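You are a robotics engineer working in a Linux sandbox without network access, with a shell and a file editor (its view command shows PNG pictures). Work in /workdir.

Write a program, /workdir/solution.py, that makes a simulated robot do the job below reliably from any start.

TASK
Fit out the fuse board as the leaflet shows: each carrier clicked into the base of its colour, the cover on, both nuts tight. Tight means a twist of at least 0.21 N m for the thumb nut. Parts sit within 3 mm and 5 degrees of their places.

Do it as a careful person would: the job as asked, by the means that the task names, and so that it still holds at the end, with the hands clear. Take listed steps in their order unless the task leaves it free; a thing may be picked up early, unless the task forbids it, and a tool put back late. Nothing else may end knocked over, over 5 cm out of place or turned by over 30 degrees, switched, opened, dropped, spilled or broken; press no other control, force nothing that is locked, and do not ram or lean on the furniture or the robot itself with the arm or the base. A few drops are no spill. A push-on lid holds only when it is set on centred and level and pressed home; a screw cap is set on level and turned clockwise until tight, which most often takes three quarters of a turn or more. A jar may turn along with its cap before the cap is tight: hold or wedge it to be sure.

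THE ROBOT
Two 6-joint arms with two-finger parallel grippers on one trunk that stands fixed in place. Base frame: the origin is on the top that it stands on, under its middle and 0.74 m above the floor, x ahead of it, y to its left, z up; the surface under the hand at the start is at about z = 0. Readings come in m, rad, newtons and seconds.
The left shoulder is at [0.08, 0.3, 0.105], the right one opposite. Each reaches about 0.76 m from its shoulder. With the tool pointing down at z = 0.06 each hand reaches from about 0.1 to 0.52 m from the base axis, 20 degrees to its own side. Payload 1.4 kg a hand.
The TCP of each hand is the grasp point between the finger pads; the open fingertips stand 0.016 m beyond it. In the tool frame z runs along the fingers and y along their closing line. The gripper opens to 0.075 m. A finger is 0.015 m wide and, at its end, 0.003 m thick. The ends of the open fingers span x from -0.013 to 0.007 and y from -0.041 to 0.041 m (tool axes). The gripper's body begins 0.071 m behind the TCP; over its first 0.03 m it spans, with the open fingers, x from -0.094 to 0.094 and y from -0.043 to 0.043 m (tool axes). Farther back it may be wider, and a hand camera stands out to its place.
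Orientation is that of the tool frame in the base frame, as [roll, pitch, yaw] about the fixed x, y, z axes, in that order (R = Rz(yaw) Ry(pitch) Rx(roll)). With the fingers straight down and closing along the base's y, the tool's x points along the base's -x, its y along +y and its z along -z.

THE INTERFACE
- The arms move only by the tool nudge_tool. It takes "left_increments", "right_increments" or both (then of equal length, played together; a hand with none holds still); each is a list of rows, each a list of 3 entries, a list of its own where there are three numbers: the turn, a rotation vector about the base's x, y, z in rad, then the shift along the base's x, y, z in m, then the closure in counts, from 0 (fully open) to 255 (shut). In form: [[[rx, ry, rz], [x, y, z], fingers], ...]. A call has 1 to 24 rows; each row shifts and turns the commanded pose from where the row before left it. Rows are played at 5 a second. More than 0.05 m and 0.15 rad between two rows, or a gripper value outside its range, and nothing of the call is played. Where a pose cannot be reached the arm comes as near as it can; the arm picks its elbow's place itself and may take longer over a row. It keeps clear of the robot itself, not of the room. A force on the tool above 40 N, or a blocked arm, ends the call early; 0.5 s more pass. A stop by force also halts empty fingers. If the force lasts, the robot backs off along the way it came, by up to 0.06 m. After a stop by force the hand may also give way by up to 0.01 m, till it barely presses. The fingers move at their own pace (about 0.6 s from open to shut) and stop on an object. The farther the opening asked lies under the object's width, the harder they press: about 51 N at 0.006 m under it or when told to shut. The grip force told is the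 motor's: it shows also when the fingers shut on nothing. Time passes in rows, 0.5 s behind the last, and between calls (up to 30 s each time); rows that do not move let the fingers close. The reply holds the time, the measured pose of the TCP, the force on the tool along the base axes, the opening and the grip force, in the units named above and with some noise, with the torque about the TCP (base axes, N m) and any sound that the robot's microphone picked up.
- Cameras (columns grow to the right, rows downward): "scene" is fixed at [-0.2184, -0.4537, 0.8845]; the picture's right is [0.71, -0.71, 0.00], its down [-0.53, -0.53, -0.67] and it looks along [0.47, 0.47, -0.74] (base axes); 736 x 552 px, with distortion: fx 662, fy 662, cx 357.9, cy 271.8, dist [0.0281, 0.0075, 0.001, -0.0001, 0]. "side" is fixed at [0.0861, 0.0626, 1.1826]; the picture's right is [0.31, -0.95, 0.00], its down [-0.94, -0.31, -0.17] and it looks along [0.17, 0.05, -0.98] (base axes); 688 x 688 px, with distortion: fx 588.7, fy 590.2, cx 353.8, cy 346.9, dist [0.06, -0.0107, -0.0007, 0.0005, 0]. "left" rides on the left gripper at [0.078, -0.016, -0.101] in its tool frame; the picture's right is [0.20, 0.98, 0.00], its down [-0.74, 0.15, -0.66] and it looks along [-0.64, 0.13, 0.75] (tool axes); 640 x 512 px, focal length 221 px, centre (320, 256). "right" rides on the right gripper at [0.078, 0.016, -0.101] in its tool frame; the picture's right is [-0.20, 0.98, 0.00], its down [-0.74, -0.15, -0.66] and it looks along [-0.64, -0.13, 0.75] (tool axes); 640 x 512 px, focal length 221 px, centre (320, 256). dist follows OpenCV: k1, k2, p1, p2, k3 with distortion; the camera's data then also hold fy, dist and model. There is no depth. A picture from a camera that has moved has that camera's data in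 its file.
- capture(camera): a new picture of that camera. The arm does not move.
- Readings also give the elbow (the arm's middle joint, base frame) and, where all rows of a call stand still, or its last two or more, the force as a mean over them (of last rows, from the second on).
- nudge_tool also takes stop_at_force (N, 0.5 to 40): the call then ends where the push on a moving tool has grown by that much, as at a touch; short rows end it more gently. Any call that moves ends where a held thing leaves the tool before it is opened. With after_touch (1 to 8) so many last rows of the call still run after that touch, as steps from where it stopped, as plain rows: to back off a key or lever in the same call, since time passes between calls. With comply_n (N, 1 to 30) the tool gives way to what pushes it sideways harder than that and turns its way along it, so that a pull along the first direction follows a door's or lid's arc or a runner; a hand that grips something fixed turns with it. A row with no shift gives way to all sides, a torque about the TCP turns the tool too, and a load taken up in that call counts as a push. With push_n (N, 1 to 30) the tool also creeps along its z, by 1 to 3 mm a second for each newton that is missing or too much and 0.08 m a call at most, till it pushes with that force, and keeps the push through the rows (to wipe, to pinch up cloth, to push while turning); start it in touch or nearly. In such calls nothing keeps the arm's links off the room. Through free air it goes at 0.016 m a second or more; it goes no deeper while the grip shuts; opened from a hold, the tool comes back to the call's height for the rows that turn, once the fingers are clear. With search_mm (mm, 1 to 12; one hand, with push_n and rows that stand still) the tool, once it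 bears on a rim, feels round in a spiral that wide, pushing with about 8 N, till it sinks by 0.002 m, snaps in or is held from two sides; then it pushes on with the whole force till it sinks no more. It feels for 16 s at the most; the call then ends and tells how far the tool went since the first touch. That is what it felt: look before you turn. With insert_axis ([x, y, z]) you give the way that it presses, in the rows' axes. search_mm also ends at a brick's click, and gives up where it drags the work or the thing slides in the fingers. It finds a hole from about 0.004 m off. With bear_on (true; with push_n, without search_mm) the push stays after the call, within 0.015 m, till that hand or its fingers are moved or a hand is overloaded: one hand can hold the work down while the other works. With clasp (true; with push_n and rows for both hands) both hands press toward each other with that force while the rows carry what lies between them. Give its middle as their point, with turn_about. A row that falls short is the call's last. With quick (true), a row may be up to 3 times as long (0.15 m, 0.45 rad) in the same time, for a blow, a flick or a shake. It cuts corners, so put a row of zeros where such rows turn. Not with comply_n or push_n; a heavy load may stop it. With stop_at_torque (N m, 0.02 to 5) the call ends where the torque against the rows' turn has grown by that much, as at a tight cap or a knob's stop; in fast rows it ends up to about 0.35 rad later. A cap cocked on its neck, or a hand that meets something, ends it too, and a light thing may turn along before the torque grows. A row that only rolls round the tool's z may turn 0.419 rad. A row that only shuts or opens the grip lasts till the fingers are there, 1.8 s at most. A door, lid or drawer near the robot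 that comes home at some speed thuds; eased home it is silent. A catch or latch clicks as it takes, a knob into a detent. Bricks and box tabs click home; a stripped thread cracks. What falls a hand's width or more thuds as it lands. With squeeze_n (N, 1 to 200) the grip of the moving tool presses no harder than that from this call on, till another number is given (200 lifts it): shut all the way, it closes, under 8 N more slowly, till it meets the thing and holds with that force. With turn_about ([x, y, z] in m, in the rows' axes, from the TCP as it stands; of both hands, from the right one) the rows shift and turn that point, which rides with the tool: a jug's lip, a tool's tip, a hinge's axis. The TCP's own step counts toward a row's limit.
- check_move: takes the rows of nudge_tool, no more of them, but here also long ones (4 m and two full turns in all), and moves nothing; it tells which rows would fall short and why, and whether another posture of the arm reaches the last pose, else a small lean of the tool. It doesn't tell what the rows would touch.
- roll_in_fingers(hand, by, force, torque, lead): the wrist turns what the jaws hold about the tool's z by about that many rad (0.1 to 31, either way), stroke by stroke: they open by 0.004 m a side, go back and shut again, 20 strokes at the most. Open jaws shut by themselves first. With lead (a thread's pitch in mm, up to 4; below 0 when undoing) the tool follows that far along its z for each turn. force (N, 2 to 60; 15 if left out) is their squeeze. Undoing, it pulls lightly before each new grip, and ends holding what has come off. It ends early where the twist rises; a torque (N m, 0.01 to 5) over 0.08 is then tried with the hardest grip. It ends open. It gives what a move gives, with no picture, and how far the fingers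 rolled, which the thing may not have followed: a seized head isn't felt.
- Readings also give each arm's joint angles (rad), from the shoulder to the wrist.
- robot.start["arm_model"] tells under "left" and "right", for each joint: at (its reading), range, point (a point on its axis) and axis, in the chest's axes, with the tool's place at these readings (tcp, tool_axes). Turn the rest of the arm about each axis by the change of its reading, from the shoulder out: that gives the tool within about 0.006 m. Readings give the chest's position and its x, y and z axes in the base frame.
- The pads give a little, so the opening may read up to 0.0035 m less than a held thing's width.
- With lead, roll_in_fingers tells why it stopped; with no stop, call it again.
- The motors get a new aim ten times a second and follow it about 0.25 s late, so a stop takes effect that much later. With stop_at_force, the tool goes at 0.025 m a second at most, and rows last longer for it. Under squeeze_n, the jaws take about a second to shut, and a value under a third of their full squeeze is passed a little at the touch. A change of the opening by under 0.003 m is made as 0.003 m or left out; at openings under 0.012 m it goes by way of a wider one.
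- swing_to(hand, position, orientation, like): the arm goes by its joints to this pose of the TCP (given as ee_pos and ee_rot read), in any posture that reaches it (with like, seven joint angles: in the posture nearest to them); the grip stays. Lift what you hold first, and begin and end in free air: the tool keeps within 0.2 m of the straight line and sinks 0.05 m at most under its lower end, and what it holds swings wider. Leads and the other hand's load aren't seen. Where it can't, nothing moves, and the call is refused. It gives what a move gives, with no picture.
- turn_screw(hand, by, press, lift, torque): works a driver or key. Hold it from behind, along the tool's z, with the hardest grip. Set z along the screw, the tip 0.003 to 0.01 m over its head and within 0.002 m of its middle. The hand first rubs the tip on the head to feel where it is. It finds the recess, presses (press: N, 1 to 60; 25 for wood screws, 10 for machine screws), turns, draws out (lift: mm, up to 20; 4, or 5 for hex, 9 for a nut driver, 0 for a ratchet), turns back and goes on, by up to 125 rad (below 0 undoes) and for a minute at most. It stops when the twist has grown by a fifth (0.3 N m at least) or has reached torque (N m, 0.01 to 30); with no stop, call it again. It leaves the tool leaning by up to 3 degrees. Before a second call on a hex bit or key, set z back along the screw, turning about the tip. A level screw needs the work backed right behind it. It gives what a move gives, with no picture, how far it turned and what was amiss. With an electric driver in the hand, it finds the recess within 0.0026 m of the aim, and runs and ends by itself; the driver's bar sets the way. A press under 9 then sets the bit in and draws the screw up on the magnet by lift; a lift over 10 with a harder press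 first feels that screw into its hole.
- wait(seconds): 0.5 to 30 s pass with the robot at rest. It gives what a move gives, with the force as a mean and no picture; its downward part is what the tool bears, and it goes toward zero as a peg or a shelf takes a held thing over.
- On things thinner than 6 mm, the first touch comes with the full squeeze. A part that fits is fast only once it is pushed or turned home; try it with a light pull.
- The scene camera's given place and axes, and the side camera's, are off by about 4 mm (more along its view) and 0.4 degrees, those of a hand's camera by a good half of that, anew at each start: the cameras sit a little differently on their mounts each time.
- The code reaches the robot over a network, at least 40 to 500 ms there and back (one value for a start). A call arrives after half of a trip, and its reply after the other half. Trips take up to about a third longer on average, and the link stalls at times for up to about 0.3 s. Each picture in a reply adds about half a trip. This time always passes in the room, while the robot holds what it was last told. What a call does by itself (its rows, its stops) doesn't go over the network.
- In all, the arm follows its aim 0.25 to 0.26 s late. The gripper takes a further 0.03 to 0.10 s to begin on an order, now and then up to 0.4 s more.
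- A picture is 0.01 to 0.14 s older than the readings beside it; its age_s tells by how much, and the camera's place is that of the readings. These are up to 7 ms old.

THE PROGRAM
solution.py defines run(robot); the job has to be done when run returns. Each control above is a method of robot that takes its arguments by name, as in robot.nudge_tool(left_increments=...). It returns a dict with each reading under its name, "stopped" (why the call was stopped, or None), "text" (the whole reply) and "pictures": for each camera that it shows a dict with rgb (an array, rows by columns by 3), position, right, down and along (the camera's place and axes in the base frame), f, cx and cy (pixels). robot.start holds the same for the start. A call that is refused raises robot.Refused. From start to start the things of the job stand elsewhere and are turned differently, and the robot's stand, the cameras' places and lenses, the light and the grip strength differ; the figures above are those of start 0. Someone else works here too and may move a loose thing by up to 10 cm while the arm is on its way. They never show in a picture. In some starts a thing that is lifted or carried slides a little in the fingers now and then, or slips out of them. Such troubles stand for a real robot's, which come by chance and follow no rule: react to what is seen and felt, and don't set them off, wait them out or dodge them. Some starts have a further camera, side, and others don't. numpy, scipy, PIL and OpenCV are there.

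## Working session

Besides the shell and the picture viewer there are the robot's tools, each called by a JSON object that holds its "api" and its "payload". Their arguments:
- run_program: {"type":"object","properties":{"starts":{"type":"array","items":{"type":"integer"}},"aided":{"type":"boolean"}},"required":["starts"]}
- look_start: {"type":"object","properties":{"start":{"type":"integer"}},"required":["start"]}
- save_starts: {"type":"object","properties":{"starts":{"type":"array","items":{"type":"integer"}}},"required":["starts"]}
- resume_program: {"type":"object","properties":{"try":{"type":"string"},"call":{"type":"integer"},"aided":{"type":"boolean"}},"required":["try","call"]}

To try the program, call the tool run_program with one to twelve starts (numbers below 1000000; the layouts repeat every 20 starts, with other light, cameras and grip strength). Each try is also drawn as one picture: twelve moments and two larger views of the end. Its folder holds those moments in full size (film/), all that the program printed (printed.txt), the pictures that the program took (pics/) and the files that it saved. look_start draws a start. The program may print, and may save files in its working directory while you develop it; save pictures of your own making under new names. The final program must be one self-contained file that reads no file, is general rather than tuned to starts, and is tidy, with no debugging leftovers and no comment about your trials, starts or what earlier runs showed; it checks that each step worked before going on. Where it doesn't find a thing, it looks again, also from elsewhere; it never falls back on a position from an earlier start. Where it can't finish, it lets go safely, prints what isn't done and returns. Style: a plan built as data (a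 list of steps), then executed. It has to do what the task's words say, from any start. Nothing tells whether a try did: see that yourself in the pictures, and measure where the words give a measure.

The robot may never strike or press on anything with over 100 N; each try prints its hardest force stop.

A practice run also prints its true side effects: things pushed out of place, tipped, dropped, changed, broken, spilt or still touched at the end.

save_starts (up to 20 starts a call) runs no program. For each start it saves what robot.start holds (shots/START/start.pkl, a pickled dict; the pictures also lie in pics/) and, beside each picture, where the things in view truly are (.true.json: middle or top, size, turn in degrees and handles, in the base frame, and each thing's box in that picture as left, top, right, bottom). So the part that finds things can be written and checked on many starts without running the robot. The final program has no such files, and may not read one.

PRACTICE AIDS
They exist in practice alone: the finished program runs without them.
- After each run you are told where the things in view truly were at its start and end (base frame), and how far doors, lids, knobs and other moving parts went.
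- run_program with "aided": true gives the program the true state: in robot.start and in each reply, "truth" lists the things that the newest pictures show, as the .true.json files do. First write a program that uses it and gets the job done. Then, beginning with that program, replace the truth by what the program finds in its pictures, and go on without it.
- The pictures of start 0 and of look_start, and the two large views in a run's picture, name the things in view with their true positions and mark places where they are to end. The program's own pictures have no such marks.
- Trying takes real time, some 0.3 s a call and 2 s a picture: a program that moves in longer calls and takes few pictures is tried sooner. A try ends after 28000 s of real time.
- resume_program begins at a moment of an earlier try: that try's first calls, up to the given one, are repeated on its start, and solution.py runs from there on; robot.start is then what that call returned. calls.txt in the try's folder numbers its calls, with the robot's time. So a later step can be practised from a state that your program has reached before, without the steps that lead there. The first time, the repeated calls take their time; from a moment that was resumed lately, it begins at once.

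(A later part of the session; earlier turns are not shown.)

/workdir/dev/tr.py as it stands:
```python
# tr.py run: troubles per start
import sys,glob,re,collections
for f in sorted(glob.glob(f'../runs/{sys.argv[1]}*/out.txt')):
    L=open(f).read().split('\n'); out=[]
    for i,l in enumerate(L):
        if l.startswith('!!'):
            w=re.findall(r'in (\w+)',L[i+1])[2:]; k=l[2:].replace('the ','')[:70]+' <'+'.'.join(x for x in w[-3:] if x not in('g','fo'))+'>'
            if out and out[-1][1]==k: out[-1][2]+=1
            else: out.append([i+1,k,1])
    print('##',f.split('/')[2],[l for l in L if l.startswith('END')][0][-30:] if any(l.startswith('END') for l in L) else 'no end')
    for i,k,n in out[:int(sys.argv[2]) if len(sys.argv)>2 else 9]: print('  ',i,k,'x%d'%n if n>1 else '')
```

{"api": "run_program", "payload": {"starts": [229,230,231,232,233,234,236,237,238,239], "aided": true}}

```text
start 229: the program ran to its end; ended at 2317 s after 951 calls; force stops 0; side effects: none; picture: runs/036_start229/film.png
truly, at the start (base frame, m): fuse base middle [0.321, 0.249, 0.012], turned -73.0 degrees; fuse base middle [0.32, 0.321, 0.012], turned 35.0 degrees; fuse base middle [0.52, 0.312, 0.012], turned 35.0 degrees; fuse base middle [0.332, 0.177, 0.012], turned 69.0 degrees; fuse base middle [0.287, 0.108, 0.012], turned 47.0 degrees; fuse base middle [0.165, 0.164, 0.012], turned 92.0 degrees; fuse cover middle [0.38, 0.44, 0.032], turned 179.0 degrees; fuse carrier middle [0.306, -0.336, 0.011], turned 127.0 degrees; fuse carrier middle [0.282, -0.141, 0.011], turned -113.0 degrees; fuse carrier middle [0.528, -0.361, 0.011], turned 5.0 degrees; fuse carrier middle [0.436, -0.367, 0.011], turned -76.0 degrees; fuse carrier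 middle [0.37, 0.039, 0.011], turned 45.0 degrees; fuse carrier middle [0.501, -0.485, 0.011], turned -125.0 degrees; thumb nut middle [0.371, -0.468, 0.008], turned 114.0 degrees; thumb nut middle [0.281, -0.228, 0.008], turned 138.0 degrees; carrier holder middle [0.425, -0.235, 0.01], turned -90.0 degrees
truly, at the end (base frame, m): fuse base middle [0.533, 0.147, 0.044], turned -90.0 degrees; fuse base middle [0.533, 0.108, 0.044], turned 90.0 degrees; fuse base middle [0.533, 0.069, 0.044], turned 90.0 degrees; fuse base middle [0.533, 0.031, 0.044], turned 90.0 degrees; fuse base middle [0.533, -0.008, 0.044], turned 90.0 degrees; fuse base middle [0.533, -0.048, 0.044], turned 90.0 degrees; fuse cover middle [0.534, 0.051, 0.075], turned 90.0 degrees; fuse carrier middle [0.533, 0.147, 0.062], turned -90.0 degrees; fuse carrier middle [0.533, 0.108, 0.062], turned -90.0 degrees; fuse carrier middle [0.533, 0.069, 0.062], turned -90.0 degrees; fuse carrier middle [0.533, 0.031, 0.062], turned -90.0 degrees; fuse carrier middle [0.533, -0.009, 0.062], turned 90.0 degrees; fuse carrier middle [0.533, -0.048, 0.062], turned 90.0 degrees; thumb nut middle [0.533, 0.182, 0.096], turned 89.0 degrees; thumb nut middle [0.533, -0.082, 0.096], turned 132.0 degrees; carrier holder middle [0.425, -0.235, 0.01], turned -90.0 degrees
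left []

start 230: the program ran to its end; ended at 2436 s after 991 calls; force stops 0; side effects: none; picture: runs/036_start230/film.png
truly, at the start (base frame, m): fuse base middle [0.435, 0.27, 0.012], turned 151.0 degrees; fuse base middle [0.379, 0.194, 0.012], turned 30.0 degrees; fuse base middle [0.386, 0.497, 0.012], turned 72.0 degrees; fuse base middle [0.287, 0.185, 0.012], turned 161.0 degrees; fuse base middle [0.182, 0.262, 0.012], turned 112.0 degrees; fuse base middle [0.363, 0.055, 0.012], turned -42.0 degrees; fuse cover middle [0.397, 0.369, 0.032], turned -1.0 degrees; fuse carrier middle [0.508, -0.458, 0.011], turned -169.0 degrees; fuse carrier middle [0.532, -0.379, 0.011], turned -140.0 degrees; fuse carrier middle [0.35, -0.177, 0.011], turned -68.0 degrees; fuse carrier middle [0.338, -0.388, 0.011], turned 76.0 degrees; fuse carrier middle [0.274, 0.087, 0.011], turned 48.0 degrees; fuse carrier middle [0.232, -0.219, 0.011], turned -46.0 degrees; thumb nut middle [0.641, -0.227, 0.008], turned 170.0 degrees; thumb nut middle [0.403, -0.501, 0.008], turned -157.0 degrees; carrier holder middle [0.425, -0.285, 0.01], turned -90.0 degrees
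truly, at the end (base frame, m): fuse base middle [0.533, 0.097, 0.044], turned 90.0 degrees; fuse base middle [0.533, 0.058, 0.044], turned 90.0 degrees; fuse base middle [0.293, -0.019, 0.012], turned 41.0 degrees; fuse base middle [0.533, -0.019, 0.044], turned 90.0 degrees; fuse base middle [0.533, -0.058, 0.044], turned 90.0 degrees; fuse base middle [0.533, -0.097, 0.044], turned -90.0 degrees; fuse cover middle [0.534, -0.001, 0.075], turned -90.0 degrees; fuse carrier middle [0.533, 0.097, 0.062], turned -90.0 degrees; fuse carrier middle [0.533, 0.058, 0.062], turned -90.0 degrees; fuse carrier middle [0.291, -0.018, 0.035], turned -139.0 degrees; fuse carrier middle [0.533, -0.019, 0.062], turned 90.0 degrees; fuse carrier middle [0.533, -0.059, 0.062], turned 90.0 degrees; fuse carrier middle [0.532, -0.098, 0.062], turned -90.0 degrees; thumb nut middle [0.533, -0.132, 0.096], turned 146.0 degrees; thumb nut middle [0.533, 0.132, 0.096], turned 148.0 degrees; carrier holder middle [0.425, -0.285, 0.01], turned -90.0 degrees
left ['the yellow carrier']

start 231: the program ran to its end; ended at 1933 s after 907 calls; force stops 0; side effects: none; picture: runs/036_start231/film.png
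truly, at the start (base frame, m): fuse base middle [0.512, 0.286, 0.012], turned -25.0 degrees; fuse base middle [0.339, 0.167, 0.012], turned 118.0 degrees; fuse base middle [0.334, 0.038, 0.012], turned 11.0 degrees; fuse base middle [0.232, 0.144, 0.012], turned -131.0 degrees; fuse base middle [0.438, 0.509, 0.012], turned -125.0 degrees; fuse base middle [0.254, 0.219, 0.012], turned -85.0 degrees; fuse cover middle [0.408, 0.381, 0.032], turned 1.0 degrees; fuse carrier middle [0.287, -0.284, 0.011], turned 134.0 degrees; fuse carrier middle [0.196, -0.322, 0.011], turned -108.0 degrees; fuse carrier middle [0.527, -0.423, 0.011], turned -171.0 degrees; fuse carrier middle [0.186, -0.152, 0.011], turned -57.0 degrees; fuse carrier middle [0.194, 0.072, 0.011], turned -20.0 degrees; fuse carrier middle [0.326, -0.043, 0.011], turned -47.0 degrees; thumb nut middle [0.344, -0.448, 0.008], turned 120.0 degrees; thumb nut middle [0.447, -0.41, 0.008], turned -61.0 degrees; carrier holder middle [0.425, -0.285, 0.01], turned -90.0 degrees
truly, at the end (base frame, m): fuse base middle [0.533, 0.097, 0.044], turned -90.0 degrees; fuse base middle [0.533, 0.058, 0.044], turned 90.0 degrees; fuse base middle [0.533, 0.019, 0.044], turned 90.0 degrees; fuse base middle [0.533, -0.019, 0.044], turned 90.0 degrees; fuse base middle [0.533, -0.058, 0.044], turned -90.0 degrees; fuse base middle [0.533, -0.097, 0.044], turned -90.0 degrees; fuse cover middle [0.534, 0.0, 0.075], turned -90.0 degrees; fuse carrier middle [0.533, 0.097, 0.062], turned -90.0 degrees; fuse carrier middle [0.532, 0.058, 0.062], turned -90.0 degrees; fuse carrier middle [0.533, 0.019, 0.062], turned -90.0 degrees; fuse carrier middle [0.533, -0.02, 0.062], turned 91.0 degrees; fuse carrier middle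 [0.533, -0.058, 0.062], turned 90.0 degrees; fuse carrier middle [0.533, -0.097, 0.062], turned 90.0 degrees; thumb nut middle [0.533, 0.132, 0.096], turned 90.0 degrees; thumb nut middle [0.533, -0.132, 0.096], turned -117.0 degrees; carrier holder middle [0.425, -0.285, 0.01], turned -90.0 degrees
left []

start 232: the program ran to its end; ended at 1838 s after 912 calls; force stops 0; side effects: none; picture: runs/036_start232/film.png
truly, at the start (base frame, m): fuse base middle [0.247, 0.214, 0.012], turned 72.0 degrees; fuse base middle [0.367, 0.073, 0.012], turned -84.0 degrees; fuse base middle [0.51, 0.355, 0.012], turned -137.0 degrees; fuse base middle [0.253, 0.322, 0.012], turned -51.0 degrees; fuse base middle [0.274, 0.153, 0.012], turned -174.0 degrees; fuse base middle [0.349, 0.206, 0.012], turned -124.0 degrees; fuse cover middle [0.306, 0.512, 0.032], turned -21.0 degrees; fuse carrier middle [0.452, -0.399, 0.011], turned -173.0 degrees; fuse carrier middle [0.344, 0.137, 0.011], turned -26.0 degrees; fuse carrier middle [0.269, -0.043, 0.011], turned -101.0 degrees; fuse carrier middle [0.264, -0.181, 0.011], turned 133.0 degrees; fuse carrier middle [0.285, 0.056, 0.011], turned -10.0 degrees; fuse carrier middle [0.42, -0.315, 0.011], turned -148.0 degrees; thumb nut middle [0.338, -0.053, 0.008], turned 178.0 degrees; thumb nut middle [0.349, -0.304, 0.008], turned -166.0 degrees; carrier holder middle [0.425, -0.185, 0.01], turned -90.0 degrees
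truly, at the end (base frame, m): fuse base middle [0.533, 0.197, 0.044], turned 90.0 degrees; fuse base middle [0.533, 0.158, 0.044], turned -90.0 degrees; fuse base middle [0.533, 0.119, 0.044], turned -90.0 degrees; fuse base middle [0.533, 0.081, 0.044], turned -90.0 degrees; fuse base middle [0.533, 0.042, 0.044], turned -90.0 degrees; fuse base middle [0.533, 0.003, 0.044], turned -90.0 degrees; fuse cover middle [0.534, 0.099, 0.075], turned -90.0 degrees; fuse carrier middle [0.533, 0.197, 0.062], turned -91.0 degrees; fuse carrier middle [0.533, 0.158, 0.062], turned -90.0 degrees; fuse carrier middle [0.533, 0.119, 0.062], turned -90.0 degrees; fuse carrier middle [0.533, 0.081, 0.062], turned -90.0 degrees; fuse carrier middle [0.532, 0.042, 0.062], turned -91.0 degrees; fuse carrier middle [0.533, 0.003, 0.062], turned -91.0 degrees; thumb nut middle [0.533, -0.032, 0.096], turned 159.0 degrees; thumb nut middle [0.533, 0.232, 0.096], turned 67.0 degrees; carrier holder middle [0.425, -0.185, 0.01], turned -90.0 degrees
left []

start 233: the program ran to its end; ended at 2468 s after 1127 calls; force stops 0; side effects: none; picture: runs/036_start233/film.png
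truly, at the start (base frame, m): fuse base middle [0.297, -0.052, 0.012], turned 80.0 degrees; fuse base middle [0.237, 0.361, 0.012], turned -103.0 degrees; fuse base middle [0.4, 0.154, 0.012], turned -111.0 degrees; fuse base middle [0.518, 0.111, 0.012], turned 112.0 degrees; fuse base middle [0.2, 0.023, 0.012], turned -171.0 degrees; fuse base middle [0.489, 0.17, 0.012], turned -108.0 degrees; fuse cover middle [0.315, 0.266, 0.032], turned -4.0 degrees; fuse carrier middle [0.211, -0.107, 0.011], turned 53.0 degrees; fuse carrier middle [0.444, -0.311, 0.011], turned 107.0 degrees; fuse carrier middle [0.246, -0.58, 0.011], turned 55.0 degrees; fuse carrier middle [0.259, -0.332, 0.011], turned -15.0 degrees; fuse carrier middle [0.539, -0.329, 0.011], turned -25.0 degrees; fuse carrier middle [0.317, -0.592, 0.011], turned -93.0 degrees; thumb nut middle [0.218, -0.441, 0.008], turned -162.0 degrees; thumb nut middle [0.308, -0.254, 0.008], turned -78.0 degrees; carrier holder middle [0.411, -0.403, 0.01], turned -91.0 degrees
truly, at the end (base frame, m): fuse base middle [0.483, -0.003, 0.044], turned 90.0 degrees; fuse base middle [0.483, -0.041, 0.044], turned 90.0 degrees; fuse base middle [0.483, -0.081, 0.044], turned -90.0 degrees; fuse base middle [0.483, -0.119, 0.044], turned -90.0 degrees; fuse base middle [0.482, -0.158, 0.044], turned 90.0 degrees; fuse base middle [0.483, -0.197, 0.044], turned 90.0 degrees; fuse cover middle [0.483, -0.099, 0.075], turned 90.0 degrees; fuse carrier middle [0.483, -0.003, 0.062], turned -90.0 degrees; fuse carrier middle [0.483, -0.041, 0.062], turned -91.0 degrees; fuse carrier middle [0.483, -0.081, 0.062], turned 90.0 degrees; fuse carrier middle [0.483, -0.119, 0.062], turned 90.0 degrees; fuse carrier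 middle [0.539, -0.329, 0.011], turned -25.0 degrees; fuse carrier middle [0.483, -0.197, 0.062], turned 90.0 degrees; thumb nut middle [0.483, -0.232, 0.096], turned -178.0 degrees; thumb nut middle [0.483, 0.032, 0.096], turned -68.0 degrees; carrier holder middle [0.411, -0.403, 0.01], turned -91.0 degrees
left ['the black carrier']

start 234: the program ran to its end; ended at 1803 s after 873 calls; force stops 1, the hardest at 40 N; side effects: none; picture: runs/036_start234/film.png
truly, at the start (base frame, m): fuse base middle [0.443, 0.304, 0.012], turned 165.0 degrees; fuse base middle [0.38, 0.146, 0.012], turned -136.0 degrees; fuse base middle [0.358, 0.232, 0.012], turned -81.0 degrees; fuse base middle [0.294, 0.181, 0.012], turned -2.0 degrees; fuse base middle [0.577, 0.28, 0.012], turned -175.0 degrees; fuse base middle [0.173, 0.159, 0.012], turned 55.0 degrees; fuse cover middle [0.345, 0.515, 0.032], turned -54.0 degrees; fuse carrier middle [0.33, 0.082, 0.011], turned -73.0 degrees; fuse carrier middle [0.273, -0.137, 0.011], turned 76.0 degrees; fuse carrier middle [0.35, -0.057, 0.011], turned 116.0 degrees; fuse carrier middle [0.456, -0.391, 0.011], turned 131.0 degrees; fuse carrier middle [0.268, 0.0, 0.011], turned -69.0 degrees; fuse carrier middle [0.244, -0.385, 0.011], turned -92.0 degrees; thumb nut middle [0.394, -0.374, 0.008], turned 174.0 degrees; thumb nut middle [0.53, -0.341, 0.008], turned -54.0 degrees; carrier holder middle [0.425, -0.235, 0.01], turned -90.0 degrees
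truly, at the end (base frame, m): fuse base middle [0.533, 0.147, 0.044], turned 90.0 degrees; fuse base middle [0.533, 0.108, 0.044], turned -90.0 degrees; fuse base middle [0.533, 0.069, 0.044], turned -90.0 degrees; fuse base middle [0.533, 0.031, 0.044], turned 90.0 degrees; fuse base middle [0.533, -0.008, 0.044], turned -90.0 degrees; fuse base middle [0.533, -0.047, 0.044], turned -90.0 degrees; fuse cover middle [0.534, 0.051, 0.075], turned -90.0 degrees; fuse carrier middle [0.533, 0.147, 0.062], turned -90.0 degrees; fuse carrier middle [0.533, 0.108, 0.062], turned -90.0 degrees; fuse carrier middle [0.533, 0.07, 0.062], turned -90.0 degrees; fuse carrier middle [0.533, 0.031, 0.062], turned -90.0 degrees; fuse carrier middle [0.533, -0.008, 0.062], turned 91.0 degrees; fuse carrier middle [0.533, -0.047, 0.062], turned 91.0 degrees; thumb nut middle [0.533, 0.182, 0.096], turned 156.0 degrees; thumb nut middle [0.533, -0.082, 0.096], turned -73.0 degrees; carrier holder middle [0.425, -0.235, 0.01], turned -90.0 degrees
left []

start 236: the program ran to its end; ended at 1995 s after 931 calls; force stops 0; side effects: none; picture: runs/036_start236/film.png
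truly, at the start (base frame, m): fuse base middle [0.378, -0.021, 0.012], turned -82.0 degrees; fuse base middle [0.381, 0.047, 0.012], turned 70.0 degrees; fuse base middle [0.319, 0.301, 0.012], turned 96.0 degrees; fuse base middle [0.326, 0.111, 0.012], turned -43.0 degrees; fuse base middle [0.284, 0.039, 0.012], turned -77.0 degrees; fuse base middle [0.243, -0.08, 0.012], turned -47.0 degrees; fuse cover middle [0.397, 0.219, 0.032], turned -3.0 degrees; fuse carrier middle [0.339, -0.097, 0.011], turned 166.0 degrees; fuse carrier middle [0.291, -0.169, 0.011], turned 173.0 degrees; fuse carrier middle [0.253, -0.265, 0.011], turned 27.0 degrees; fuse carrier middle [0.554, -0.283, 0.011], turned 32.0 degrees; fuse carrier middle [0.383, -0.436, 0.011], turned 94.0 degrees; fuse carrier middle [0.365, -0.212, 0.011], turned -169.0 degrees; thumb nut middle [0.455, -0.517, 0.008], turned -70.0 degrees; thumb nut middle [0.323, -0.454, 0.008], turned 162.0 degrees; carrier holder middle [0.425, -0.335, 0.01], turned -90.0 degrees
truly, at the end (base frame, m): fuse base middle [0.533, 0.048, 0.044], turned -90.0 degrees; fuse base middle [0.533, 0.008, 0.044], turned 90.0 degrees; fuse base middle [0.534, -0.031, 0.044], turned 90.0 degrees; fuse base middle [0.534, -0.069, 0.044], turned -90.0 degrees; fuse base middle [0.534, -0.108, 0.044], turned -90.0 degrees; fuse base middle [0.533, -0.147, 0.044], turned -90.0 degrees; fuse cover middle [0.533, -0.051, 0.075], turned -90.0 degrees; fuse carrier middle [0.533, 0.048, 0.062], turned -91.0 degrees; fuse carrier middle [0.534, 0.008, 0.062], turned -91.0 degrees; fuse carrier middle [0.533, -0.031, 0.062], turned 91.0 degrees; fuse carrier middle [0.533, -0.069, 0.062], turned -90.0 degrees; fuse carrier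 middle [0.534, -0.108, 0.062], turned 90.0 degrees; fuse carrier middle [0.533, -0.147, 0.062], turned 90.0 degrees; thumb nut middle [0.533, -0.182, 0.096], turned -93.0 degrees; thumb nut middle [0.533, 0.082, 0.096], turned 112.0 degrees; carrier holder middle [0.425, -0.335, 0.01], turned -90.0 degrees
left []

start 237: the program ran to its end; ended at 2053 s after 971 calls; force stops 0; side effects: none; picture: runs/036_start237/film.png
truly, at the start (base frame, m): fuse base middle [0.498, 0.114, 0.012], turned 68.0 degrees; fuse base middle [0.355, -0.003, 0.012], turned 102.0 degrees; fuse base middle [0.504, 0.169, 0.012], turned -67.0 degrees; fuse base middle [0.319, 0.142, 0.012], turned -105.0 degrees; fuse base middle [0.223, -0.031, 0.012], turned 82.0 degrees; fuse base middle [0.342, -0.137, 0.012], turned -84.0 degrees; fuse cover middle [0.416, 0.318, 0.032], turned 0.0 degrees; fuse carrier middle [0.312, -0.206, 0.011], turned -118.0 degrees; fuse carrier middle [0.186, -0.418, 0.011], turned 36.0 degrees; fuse carrier middle [0.207, -0.181, 0.011], turned 122.0 degrees; fuse carrier middle [0.287, -0.293, 0.011], turned 48.0 degrees; fuse carrier middle [0.32, -0.071, 0.011], turned 115.0 degrees; fuse carrier middle [0.547, -0.379, 0.011], turned -30.0 degrees; thumb nut middle [0.284, -0.588, 0.008], turned 50.0 degrees; thumb nut middle [0.487, -0.577, 0.008], turned 7.0 degrees; carrier holder middle [0.425, -0.435, 0.01], turned -90.0 degrees
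truly, at the end (base frame, m): fuse base middle [0.533, -0.053, 0.044], turned 90.0 degrees; fuse base middle [0.533, -0.092, 0.044], turned 90.0 degrees; fuse base middle [0.533, -0.131, 0.044], turned -90.0 degrees; fuse base middle [0.533, -0.169, 0.044], turned 90.0 degrees; fuse base middle [0.533, -0.208, 0.044], turned 90.0 degrees; fuse base middle [0.533, -0.247, 0.044], turned -90.0 degrees; fuse cover middle [0.534, -0.15, 0.075], turned 90.0 degrees; fuse carrier middle [0.533, -0.053, 0.062], turned 90.0 degrees; fuse carrier middle [0.533, -0.092, 0.062], turned 90.0 degrees; fuse carrier middle [0.533, -0.131, 0.062], turned 91.0 degrees; fuse carrier middle [0.533, -0.169, 0.062], turned -90.0 degrees; fuse carrier middle [0.533, -0.208, 0.062], turned 90.0 degrees; fuse carrier middle [0.533, -0.247, 0.062], turned 90.0 degrees; thumb nut middle [0.533, -0.018, 0.096], turned 44.0 degrees; thumb nut middle [0.533, -0.282, 0.096], turned -8.0 degrees; carrier holder middle [0.425, -0.435, 0.01], turned -90.0 degrees
left []

start 238: the program ran to its end; ended at 1935 s after 916 calls; force stops 0; side effects: none; picture: runs/036_start238/film.png
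truly, at the start (base frame, m): fuse base middle [0.356, 0.03, 0.012], turned -99.0 degrees; fuse base middle [0.363, -0.058, 0.012], turned 69.0 degrees; fuse base middle [0.245, 0.099, 0.012], turned -149.0 degrees; fuse base middle [0.311, 0.091, 0.012], turned 8.0 degrees; fuse base middle [0.41, 0.234, 0.012], turned -28.0 degrees; fuse base middle [0.249, 0.179, 0.012], turned -172.0 degrees; fuse cover middle [0.381, 0.4, 0.032], turned 175.0 degrees; fuse carrier middle [0.183, -0.218, 0.011], turned -27.0 degrees; fuse carrier middle [0.276, -0.226, 0.011], turned -37.0 degrees; fuse carrier middle [0.275, -0.505, 0.011], turned 137.0 degrees; fuse carrier middle [0.191, -0.125, 0.011], turned -166.0 degrees; fuse carrier middle [0.477, -0.496, 0.011], turned -55.0 degrees; fuse carrier middle [0.276, -0.055, 0.011], turned 70.0 degrees; thumb nut middle [0.414, -0.423, 0.008], turned -145.0 degrees; thumb nut middle [0.23, -0.371, 0.008], turned 159.0 degrees; carrier holder middle [0.425, -0.285, 0.01], turned -90.0 degrees
truly, at the end (base frame, m): fuse base middle [0.533, 0.097, 0.044], turned -90.0 degrees; fuse base middle [0.533, 0.059, 0.044], turned 90.0 degrees; fuse base middle [0.533, 0.02, 0.044], turned -90.0 degrees; fuse base middle [0.533, -0.02, 0.044], turned -90.0 degrees; fuse base middle [0.533, -0.058, 0.044], turned -90.0 degrees; fuse base middle [0.533, -0.098, 0.044], turned 90.0 degrees; fuse cover middle [0.533, -0.001, 0.075], turned 90.0 degrees; fuse carrier middle [0.533, 0.097, 0.062], turned -90.0 degrees; fuse carrier middle [0.533, 0.059, 0.062], turned -90.0 degrees; fuse carrier middle [0.533, 0.02, 0.062], turned 90.0 degrees; fuse carrier middle [0.532, -0.02, 0.062], turned 91.0 degrees; fuse carrier middle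 [0.533, -0.059, 0.062], turned 90.0 degrees; fuse carrier middle [0.533, -0.098, 0.062], turned -90.0 degrees; thumb nut middle [0.533, 0.132, 0.096], turned -20.0 degrees; thumb nut middle [0.533, -0.132, 0.096], turned 142.0 degrees; carrier holder middle [0.425, -0.285, 0.01], turned -90.0 degrees
left []

start 239: the program ran to its end; ended at 2018 s after 1000 calls; force stops 0; side effects: none; picture: runs/036_start239/film.png
truly, at the start (base frame, m): fuse base middle [0.401, 0.092, 0.012], turned 157.0 degrees; fuse base middle [0.356, -0.249, 0.012], turned -63.0 degrees; fuse base middle [0.282, 0.026, 0.012], turned -128.0 degrees; fuse base middle [0.55, 0.08, 0.012], turned 14.0 degrees; fuse base middle [0.292, -0.13, 0.012], turned 90.0 degrees; fuse base middle [0.463, 0.144, 0.012], turned 133.0 degrees; fuse cover middle [0.278, 0.319, 0.032], turned 38.0 degrees; fuse carrier middle [0.264, -0.248, 0.011], turned 102.0 degrees; fuse carrier middle [0.389, -0.555, 0.011], turned -7.0 degrees; fuse carrier middle [0.53, -0.381, 0.011], turned -156.0 degrees; fuse carrier middle [0.511, -0.564, 0.011], turned -19.0 degrees; fuse carrier middle [0.452, -0.678, 0.011], turned 20.0 degrees; fuse carrier middle [0.259, -0.391, 0.011], turned 106.0 degrees; thumb nut middle [0.374, -0.192, 0.008], turned -78.0 degrees; thumb nut middle [0.199, -0.518, 0.008], turned 21.0 degrees; carrier holder middle [0.425, -0.435, 0.01], turned -90.0 degrees
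truly, at the end (base frame, m): fuse base middle [0.533, -0.053, 0.044], turned 90.0 degrees; fuse base middle [0.533, -0.092, 0.044], turned -90.0 degrees; fuse base middle [0.533, -0.131, 0.044], turned 90.0 degrees; fuse base middle [0.533, -0.169, 0.044], turned -90.0 degrees; fuse base middle [0.533, -0.208, 0.044], turned 90.0 degrees; fuse base middle [0.533, -0.247, 0.044], turned 90.0 degrees; fuse cover middle [0.534, -0.15, 0.075], turned 90.0 degrees; fuse carrier middle [0.533, -0.053, 0.062], turned 90.0 degrees; fuse carrier middle [0.533, -0.092, 0.062], turned 90.0 degrees; fuse carrier middle [0.533, -0.131, 0.062], turned 90.0 degrees; fuse carrier middle [0.533, -0.169, 0.062], turned -90.0 degrees; fuse carrier middle [0.533, -0.208, 0.062], turned -90.0 degrees; fuse carrier middle [0.533, -0.247, 0.062], turned 90.0 degrees; thumb nut middle [0.533, -0.282, 0.096], turned -98.0 degrees; thumb nut middle [0.533, -0.018, 0.096], turned 28.0 degrees; carrier holder middle [0.425, -0.435, 0.01], turned -90.0 degrees
left []
```

```bash
cd /workdir/dev; python tr.py 036 14
```

```text
## 036_start229 END [] cpu 431.167193347
   151 black carrier: a pose is out of reach <run_free.follow> x3
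   178 blue carrier: blue carrier is not where it was <take.pick_up.close_in> 
## 036_start230 ow carrier'] cpu 477.076267924
   112 yellow carrier: a pose is out of reach <run_free.follow> x5
## 036_start231 END [] cpu 416.058379821
   195 left nut: left hand was stopped <travel.glide.run_free> 
## 036_start232 END [] cpu 385.412396838
   59 blue base: fingers did not shut on blue base <take.pick_up.close_in> 
   230 tightening right nut: it does not get tight <tighten> x2
## 036_start233 ck carrier'] cpu 687.901465312
   5 red base: fingers did not shut on red base <take.pick_up.close_in> 
   162 black carrier: it could not be taken <enter.fetch.fetch> x5
## 036_start234 END [] cpu 400.315316731
   86 white carrier: white carrier is not where it was <take.pick_up.inspect> 
## 036_start236 END [] cpu 463.5171056
   107 yellow carrier: yellow carrier is not where it was <take.pick_up.close_in> 
## 036_start237 END [] cpu 428.358500252
   73 red carrier: red carrier is not where it was <take.pick_up.close_in> 
## 036_start238 END [] cpu 501.873648131
## 036_start239 END [] cpu 435.956444445
   15 white base: fingers did not shut on white base <take.pick_up.close_in> 
   117 yellow carrier: yellow carrier is not where it was <take.pick_up.inspect> 
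```

```bash
cd /workdir/dev && sed -n '96,118p' ../runs/036_start230/out.txt | cut -c1-260; echo; sed -n '143,185p' ../runs/036_start229/out.txt | cut -c1-260
```

```text
  meas 374#95 bf1 87/88/60 hold [-0.24 -0.16 -0.75  0.24  0.28 -0.35] w21.0 rel [-0.7 58.3 87. ] rrier [0.534, 0.06, 0.08] y-90.0 t8
  offs 2.1 4.9 0.5
  offs 2.1 4.9 0.5
   [379 880s] heard: snap
  loca 383#96 bf1 s0.76 c1.00 n96 [0.5349 0.0369 0.0689] rrier [0.533, 0.058, 0.062] y-90.0 t0
  offs 3.6 1.5 3.9
== the yellow carrier t=885 call 383 cpu 248
  pick yellow carrier [ 0.351 -0.198  0.008] re12:0.58
  loca 392#98 bf1 s0.90 c1.00 n140 [ 0.3481 -0.1962  0.0115] rrier [0.35, -0.177, 0.011] y-68.0 t90
  meas 397#99 bf1 88/88/88 hold [ 0.19  0.11 -1.28 -0.33  0.35 -0.22] w47.0 rel [-181.3 -184.3   39.3] rrier [0.348, -0.177, 0.038] y23.0 t90
  meas 400#100 bf1 75/75/75 hold [ 0.25  0.16 -1.42 -0.46  0.69 -0.28] w47.0 rel [-124.5  -95.4  113.6] rrier [0.409, -0.099, 0.106] y-83.0 t32
  loca 403#101 bf1 s0.70 c0.88 n87 [ 0.4056 -0.1098  0.1135] rrier [0.409, -0.099, 0.107] y-84.0 t32
  loca 405#102 bf1 s0.73 c0.81 n107 [ 0.4056 -0.1099  0.1136] rrier [0.409, -0.099, 0.107] y-84.0 t32
  meas 411#103 bf1 84/84/59 hold [ 0.28 -0.24  0.96  0.29 -0.19 -0.13] w21.0 rel [-125.6  -95.8  112.6] rrier [0.41, -0.1, 0.106] y-84.0 t33
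== the yellow carrier t=954 call 411 cpu 265
  meas 415#104 bf1 89/89/89 hold [ 0.22 -0.16  1.01  0.5  -0.29 -0.37] w21.0 rel [  0.3  19.  110.9] rrier [0.534, 0.02, 0.104] y-90.0 t1
!!the yellow carrier: a pose is out of reach
line 2225, in attempt <line 2240, in fit <line 2092, in click <line 2042, in enter <line 2031, in work_in <line 2016, in line_up <line 1024, in settle <line 1003, in move <line 995, in run_free <line 2343, in fo <line 981, in follow <
== the yellow carrier t=972 call 419 cpu 267
  meas 421#105 bf1 84/84/84 hold [ 0.36 -0.26  0.63  0.48 -0.73 -0.27] w21.0 rel [ -0.6  21.  104.5] rrier [0.534, 0.022, 0.097] y-90.0 t1
!!the yellow carrier: a pose is out of reach
line 2225, in attempt <line 2240, in fit <line 2092, in click <line 2042, in enter <line 2031, in work_in <line 2016, in line_up <line 1024, in settle <line 1003, in move <line 995, in run_free <line 2343, in fo <line 981, in follow <
== the yellow carrier t=979 call 425 cpu 267

  loca 487#119 bf1 s0.89 c0.97 n136 [0.3759 0.037  0.012 ] rrier [0.37, 0.039, 0.011] y45.0 t90
  meas 493#120 bf1 91/91/91 hold [ 1.07 -0.16 -0.77  0.21 -0.46  0.2 ] w47.0 rel [-156.3   -6.4   37.4] rrier [0.371, 0.039, 0.036] y-50.0 t90
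  meas 497#121 bf1 91/91/91 hold [ 0.96 -0.25 -0.66  0.07 -0.64  0.16] w47.0 rel [-171.1   84.9   94.8] rrier [0.362, 0.139, 0.088] y97.0 t43
  loca 500#122 bf1 s0.64 c0.88 n79 [0.3651 0.1311 0.0915] rrier [0.362, 0.14, 0.088] y97.0 t43
  loca 502#123 bf1 s0.63 c0.88 n114 [0.3639 0.1304 0.092 ] rrier [0.362, 0.14, 0.088] y97.0 t43
  meas 509#124 bf1 61/65/66 hold [ 1.26  0.01 -0.88 -0.84 -2.07 -0.21] w21.1 rel [-171.2   86.4   93.4] rrier [0.362, 0.14, 0.088] y97.0 t42
== the black carrier t=1134 call 509 cpu 285
  meas 514#125 bf1 77/78/78 hold [ 2.58  0.08 -2.51 -0.42 -2.19  0.34] w21.1 rel [ -1.5 -57.3 112.1] rrier [0.534, -0.008, 0.105] y90.0 t2
!!the black carrier: a pose is out of reach
line 2225, in attempt <line 2240, in fit <line 2092, in click <line 2042, in enter <line 2031, in work_in <line 2016, in line_up <line 1024, in settle <line 1003, in move <line 995, in run_free <line 2343, in fo <line 981, in follow <
== the black carrier t=1155 call 517 cpu 288
  meas 519#126 bf1 79/79/79 hold [ 1.98  0.16 -1.94 -0.49 -3.05 -0.38] w21.1 rel [ -0.4 -59.9  99.5] rrier [0.534, -0.011, 0.092] y91.0 t1
!!the black carrier: a pose is out of reach
line 2225, in attempt <line 2240, in fit <line 2092, in click <line 2042, in enter <line 2031, in work_in <line 2016, in line_up <line 1024, in settle <line 1003, in move <line 995, in run_free <line 2343, in fo <line 981, in follow <
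== the black carrier t=1163 call 523 cpu 289
  meas 525#127 bf1 82/82/82 hold [ 1.73  0.03 -1.46 -0.24 -2.93 -0.17] w21.1 rel [ -0.3 -59.9 108.6] rrier [0.533, -0.01, 0.101] y90.0 t0
!!the black carrier: a pose is out of reach
line 2225, in attempt <line 2240, in fit <line 2092, in click <line 2042, in enter <line 2031, in work_in <line 2016, in line_up <line 1024, in settle <line 1003, in move <line 995, in run_free <line 2343, in fo <line 981, in follow <
  meas 530#128 bf1 81/82/81 hold [ 1.58 -0.04 -1.08 -0.18 -2.69  0.3 ] w21.1 rel [-270.   -46.3   63. ] rrier [0.263, 0.003, 0.055] y129.0 t1
  pick black carrier [0.261 0.001 0.026] rs36:0.80
  loca 539#130 bf1 s0.80 c0.88 n132 [ 0.2624 -0.0008  0.0264] rrier [0.264, 0.004, 0.019] y130.0 t0
  meas 545#131 bf1 76/76/76 hold [ 0.78  0.1  -0.07 -0.21  0.03  0.48] w21.1 rel [-271.4  -48.5   52.9] rrier [0.262, 0.001, 0.045] y130.0 t1
== the black carrier t=1205 call 545 cpu 299
  meas 548#132 bf1 78/78/78 hold [ 0.6   0.03  0.    0.18 -0.11 -0.  ] w21.1 rel [ -0.6 -59.2 109.4] rrier [0.533, -0.009, 0.102] y90.0 t0
  meas 550#133 bf1 76/77/76 hold [ 0.84  0.12 -0.22 -0.53  0.15  0.01] w21.1 rel [ -1.3 -59.2  87.3] rrier [0.533, -0.011, 0.08] y90.0 t7
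  offs 1.9 4.8 0.7
  offs 1.9 4.8 0.7
   [555 1228s] heard: snap
  loca 559#134 bf1 s0.73 c0.89 n118 [ 0.5266 -0.0166  0.0698] rrier [0.533, -0.009, 0.062] y90.0 t0
  offs 5.4 2.3 3.5
  loca 561#135 bf1 s0.62 c0.83 n131 [ 0.5292 -0.0181  0.0696] rrier [0.533, -0.009, 0.062] y90.0 t0
  offs 2.9 2.1 3.2
== the blue carrier t=1237 call 561 cpu 305
  pick blue carrier [ 0.487 -0.494  0.014] rx18:0.78
  loca 568#137 bf0 s0.21 c0.00 n159 [ 0.4864 -0.4995  0.0113] rrier [0.421, -0.514, 0.011] y-128.0 t90
!!the blue carrier: the blue carrier is not where it was
line 2225, in attempt <line 2240, in fit <line 2092, in click <line 2039, in enter <line 2335, in fetch <line 1832, in fetch <line 1843, in take <line 1898, in pick_up <line 1912, in close_in <
== the blue carrier t=1275 call 570 cpu 325
  pick blue carrier [ 0.406 -0.533  0.005] rx12:0.78
  loca 582#141 bf0 s0.77 c1.00 n135 [ 0.4044 -0.5271  0.012 ] rrier [0.421, -0.514, 0.011] y-128.0 t90
  meas 589#142 bf0 69/69/69 hold [-0.59  0.07 -0.19  0.55  0.02 -0.01] w23.0 rel [-121.4 -569.7   35.2] rrier [0.419, -0.514, 0.034] y-33.0 t90
  meas 593#143 bf1 73/73/73 hold [-0.77  0.16  0.02  0.69  0.06  0.1 ] w23.0 rel [-246.1  -38.3   52.3] rrier [0.28, 0.012, 0.05] y-92.0 t90
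  pick blue carrier [0.285 0.007 0.011] le18:0.79
```

```bash
cd /workdir/dev && sed -n '148,166p' ../runs/036_start233/out.txt | cut -c1-220; echo; sed -n '222,250p' ../runs/036_start232/out.txt | cut -c1-220; echo;  sed -n '188,200p' ../runs/036_start231/out.txt | cut -c1-260; grep -n -B3 -A3 "stopped by\|Stopped\|force" ../runs/036_start234/out.txt | cut -c1-260 | head -40
```

```text
   [598 1178s] heard: snap
  loca 602#155 bf1 s0.90 c0.87 n101 [ 0.5015 -0.0979  0.0691] rrier [0.483, -0.081, 0.062] y90.0 t0
  offs 1.0 1.6 0.1
== the black carrier t=1182 call 602 cpu 384
  pick black carrier [ 0.574 -0.313  0.004] NONE
  pick black carrier [ 0.577 -0.311  0.005] NONE
  pick black carrier [ 0.576 -0.307  0.006] NONE
  pick black carrier [ 0.575 -0.309  0.007] NONE
  pick black carrier [ 0.578 -0.307  0.006] NONE
  pick black carrier [ 0.576 -0.312  0.006] NONE
  pick black carrier [ 0.624 -0.318  0.008] NONE
  pick black carrier [ 0.576 -0.31   0.005] NONE
  pick black carrier [ 0.576 -0.31   0.005] NONE
  pick black carrier [ 0.576 -0.31   0.005] NONE
!!the black carrier: it could not be taken
line 2225, in attempt <line 2240, in fit <line 2092, in click <line 2039, in enter <line 2335, in fetch <line 1835, in fetch <
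== the black carrier t=1262 call 633 cpu 426
  pick black carrier [ 0.576 -0.31   0.005] NONE
  pick black carrier [ 0.579 -0.31   0.006] NONE

   [783 1559s] stopped in row 3 (left hand): the torque grew by the amount asked; the commanded pose is now the measured one
  twist 0.26 False turned -2 F [-3.3, 3.2, -1.8] T [0.05, -0.11, -0.11] 52.1
  loca 787#165 bf0 s0.86 c0.97 n74 [0.5343 0.2272 0.0962] b nut [0.533, 0.232, 0.096] y67.0 t0
  offs 2.0 -0.3 0.4
== tightening the right nut t=1562 call 787 cpu 379
  stroke right pitch 48 sweep 60
   [864 1772s] stopped in row 15 (right hand): the torque grew by the amount asked; the commanded pose is now the measured one
  twist 0.15 False turned -117 F [3.2, 6.2, 3.4] T [-0.11, 0.1, -0.08] 51.6
!!tightening the right nut: it does not get tight
line 2225, in attempt <line 2240, in fit <line 2145, in tighten <
== tightening the right nut t=1784 call 872 cpu 382
  stroke right pitch 54 sweep 60
   [880 1797s] stopped in row 2 (right hand): the torque grew by the amount asked; the commanded pose is now the measured one
  twist 0.15 False turned -2 F [-9.5, -0.4, -2.8] T [0.07, -0.12, -0.18] 52.3
!!tightening the right nut: it does not get tight
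line 2225, in attempt <line 2240, in fit <line 2145, in tighten <
== tightening the right nut t=1806 call 888 cpu 384
  stroke right pitch 54 sweep 60
   [896 1818s] stopped in row 2 (right hand): the torque grew by the amount asked; the commanded pose is now the measured one
  twist 0.15 False turned -1 F [-8.4, -1.6, -2.7] T [0.13, -0.18, -0.13] 52.1
   [901 1824s] stopped in row 3 (right hand): the torque grew by the amount asked; the commanded pose is now the measured one
  twist 0.26 False turned -4 F [-5.2, 0.2, -3.3] T [0.09, -0.07, -0.05] 51.3
   [906 1828s] stopped in row 3 (right hand): the torque grew by the amount asked; the commanded pose is now the measured one
  twist 0.26 False turned -2 F [-7.4, -0.6, -2.7] T [0.09, -0.04, -0.05] 51.6
  loca 910#169 bf1 s0.84 c0.90 n76 [ 0.5266 -0.0391  0.096 ] b nut [0.533, -0.032, 0.096] y159.0 t0
  offs 0.8 -0.5 0.6
END [] cpu 385.412396838

  meas 621#147 bf0 81/83/84 hold [-0.21 -0.04 -0.9   0.42  0.68 -0.08] w28.9 rel [ -85.4 -410.5   31.2] b nut [0.444, -0.411, 0.031] y-61.0 t1
  meas 624#148 bf1 84/83/84 hold [-0.15 -0.04 -0.97  0.88  0.84 -0.21] w28.9 rel [-256.2    1.6   45.2] b nut [0.276, 0.004, 0.046] y-97.0 t0
  pick nut [0.277 0.001 0.008] ls30:0.86
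  loca 634#150 bf1 s0.81 c0.97 n81 [0.2761 0.0025 0.0082] b nut [0.276, 0.004, 0.008] y-98.0 t0
  meas 639#151 bf1 81/87/87 hold [ 0.24 -0.09 -0.07  0.25  0.35 -0.14] w28.9 rel [-258.3    6.1   34.3] b nut [0.274, 0.006, 0.034] y-98.0 t1
== the left nut t=1257 call 639 cpu 370
   [640 1262s] stopped in row 8 (left hand): the held thing left the tool; the commanded pose is now the measured one
!!the left nut: the left hand was stopped
line 2225, in attempt <line 2240, in fit <line 2088, in seat <line 2040, in enter <line 2009, in hover <line 1399, in bring <line 1380, in travel <line 1012, in glide <line 998, in run_free <
== the left nut t=1265 call 643 cpu 371
  pick nut [ 0.345 -0.451  0.006] rs12:0.84
  loca 650#153 bf0 s0.81 c0.99 n77 [ 0.3477 -0.4497  0.0077] b nut [0.344, -0.448, 0.008] y120.0 t0
  meas 657#154 bf0 87/87/87 hold [ 0.99 -0.   -1.55 -0.39 -0.26  0.06] w28.9 rel [-186.8 -449.5   34.9] b nut [0.344, -0.449, 0.034] y120.0 t1
173-  meas 568#139 bf1 83/82/82 hold [-0.02  0.04 -0.55 -0.04 -0.56  0.26] w21.0 rel [  0.3 -97.5  87.5] rrier [0.533, -0.049, 0.081] y91.0 t7
174-  offs 1.6 5.1 0.5
175-  offs 1.6 5.1 0.5
176:   [571 1089s] heard: snap | stopped in row 5 (right hand): the force on the tool passed its limit at 40 N (the readings are from after the stop); the commanded pose is now the measured one
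177-  loca 576#140 bf1 s0.69 c0.90 n108 [ 0.5302 -0.029   0.0692] rrier [0.533, -0.047, 0.062] y91.0 t0
178-  offs 4.3 1.8 4.0
179-== the cover t=1093 call 576 cpu 347
```

```bash
cd /workdir/dev && cat src/b_robot.py | sed -n 1,95p; ls ../runs/036_start230/ | head -80 | tr '\n' ' '
```

```text
# ---------------------------------------------------------------------------- the robot's build

SIDES = {'left': 1, 'right': -1}
SHOULDER = np.array([0.06, 0.3, 0.105])
LINKS = [((0, 0, 0), 'z'), ((0.02, 0, 0), 'y'), ((0, 0, 0.264), 'y'), ((-0.06, 0, 0.245), 'y'),
         ((0, 0, 0.074), 'x'), ((0, 0, 0), 'z')]
WRIST_TO_TCP = np.array([0.044, 0, 0.1663])
LOWEST = np.array([-2.58, -1.535, 0.30, -1.535, -1.535, -2.059])
HIGHEST = np.array([2.58, 2.059, 3.054, 1.535, 1.535, 2.059])
MASSES = [(1, 1.4, (0, 0, 0.132)), (2, 0.95, (-0.055, 0, 0.12)), (3, 0.45, (-0.03, 0, 0.055)),
          (4, 0.35, (0, 0, 0)), (5, 0.8, (0.005, 0, 0.075))]
FULL_OPENING = 0.0752

# Cuts through a finger, from its tip back: z, the x of its back edge, its thickness.
FINGER_CUTS = [(0.016, -0.007, 0.003), (0.0, -0.016, 0.005), (-0.025, -0.040, 0.014),
               (-0.050, -0.075, 0.024), (-0.071, -0.094, 0.026)]
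FINGER_FRONT = 0.007
PAD = (0, 0, 0.012)
UPPER_ARM = box((-0.036, 0.036), (-0.042, 0.042), (-0.036, 0.30))
PALM = (-0.094, 0.012), (-0.043, 0.043), (-0.10, -0.071)


def link_poses(side, q):
    """The six links and, last, the tool."""
    pose, poses = shift(*SHOULDER * (1, side, 1)), []
    for (step, axis), angle in zip(LINKS, np.moveaxis(q, -1, 0)):
        pose = pose @ shift(*step) @ turn(axis, angle)
        poses.append(pose)
    return poses + [pose @ shift(*WRIST_TO_TCP)]


def tool_pose(side, q):
    return link_poses(side, q)[-1]


def joints_for(side, pose):
    """The joint angles for a tool pose; NaN where it is too far."""
    wrist = pose[..., :3, 3] - pose[..., :3, :3] @ WRIST_TO_TCP - SHOULDER * (1, side, 1)
    swing = np.arctan2(wrist[..., 1], wrist[..., 0])
    cos, sin = np.cos(swing)[..., None], np.sin(swing)[..., None]
    out = cos * pose[..., 0, :3] + sin * pose[..., 1, :3]
    across = cos * pose[..., 1, :3] - sin * pose[..., 0, :3]
    dip = np.arctan2(out[..., 2], pose[..., 2, 2]) % (2 * np.pi)
    hub = LINKS[4][0][2]
    ahead = np.hypot(wrist[..., 0], wrist[..., 1]) - LINKS[1][0][0] - hub * np.sin(dip)
    up = wrist[..., 2] - hub * np.cos(dip)
    upper, fore = norm(LINKS[2][0]), norm(LINKS[3][0])
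    with np.errstate(invalid='ignore'):
        bend = np.arccos((ahead ** 2 + up ** 2 - upper ** 2 - fore ** 2) / (2 * upper * fore))
    lift = np.arctan2(ahead, up) - np.arctan2(fore * np.sin(bend), upper + fore * np.cos(bend))
    elbow = bend + np.arctan2(-LINKS[3][0][0], LINKS[3][0][2])
    return np.stack([swing, lift, elbow, dip - lift - elbow, np.arcsin(np.clip(-across[..., 2], -1, 1)),
                     np.arctan2(across[..., 0], across[..., 1])], -1)


def posture(side, swing, reach, height, pitch):
    """Joint angles that hold the tool in the arm's own plane; a swing above zero is toward the other arm."""
    foot = shift(SHOULDER[0], side * SHOULDER[1]) @ turn('z', -side * swing)
    return joints_for(side, foot @ shift(reach, 0, height) @ tool_down(0, pitch))


def slack(q):
    """How far the joints are from their nearest limit, the stretched elbow counting less; below zero if out of reach."""
    return np.nan_to_num(np.minimum((q - LOWEST) * (1, 1, 0.4, 1, 1, 1), HIGHEST - q).min(-1), nan=-9)


def joint_torques(links, point, force):
    """The torque about each joint of a force at a point."""
    axes = np.stack([link[..., :3, 'xyz'.index(axis)] for link, (_, axis) in zip(links, LINKS)])
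    levers = point - np.stack(links[:6])[..., :3, 3]
    return np.moveaxis((axes * np.cross(levers, force)).sum(-1), 0, -1)


def weight_torques(side, q):
    links = link_poses(side, q)
    return sum(joint_torques(links, put(links[link], centre), (0, 0, -9.81 * mass)) * (np.arange(6) <= link)
               for link, mass, centre in MASSES)


def hand_solids(opening):
    """The fingers and the palm, in the tool frame."""
    solids = [box(*PALM)]
    for (z0, back0, thick0), (z1, back1, thick1) in zip(FINGER_CUTS, FINGER_CUTS[1:]):
        planes = box((0, FINGER_FRONT), (opening / 2, 0), (z1, z0))
        back, outer = (back1 - back0) / (z1 - z0), (thick1 - thick0) / (z1 - z0)
        planes[0, 0] = -1, 0, back, back0 - back * z0
        planes[0, 3] = 0, 1, -outer, outer * z0 - thick0 - opening / 2
        planes /= norm(planes[..., :3], axis=-1, keepdims=True)
        solids += [planes, planes * (1, -1, 1, 1)]
    return join(*solids)


def wrist_solids(side):
    """The camera and the wrist, in the tool frame."""
calls.txt ck_108.pkl ck_121.pkl ck_137.pkl ck_151.pkl ck_166.pkl ck_179.pkl ck_194.pkl ck_227.pkl ck_241.pkl ck_255.pkl ck_272.pkl ck_303.pkl ck_319.pkl ck_369.pkl ck_383.pkl ck_411.pkl ck_419.pkl ck_425.pkl ck_447.pkl ck_454.pkl ck_539.pkl ck_552.pkl ck_584.pkl ck_602.pkl ck_649.pkl ck_671.pkl ck_706.pkl ck_724.pkl ck_756.pkl ck_771.pkl ck_784.pkl ck_80.pkl ck_801.pkl ck_895.pkl ck_92.pkl film film.png log.pkl out.txt pics printed.txt solution.py 
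```

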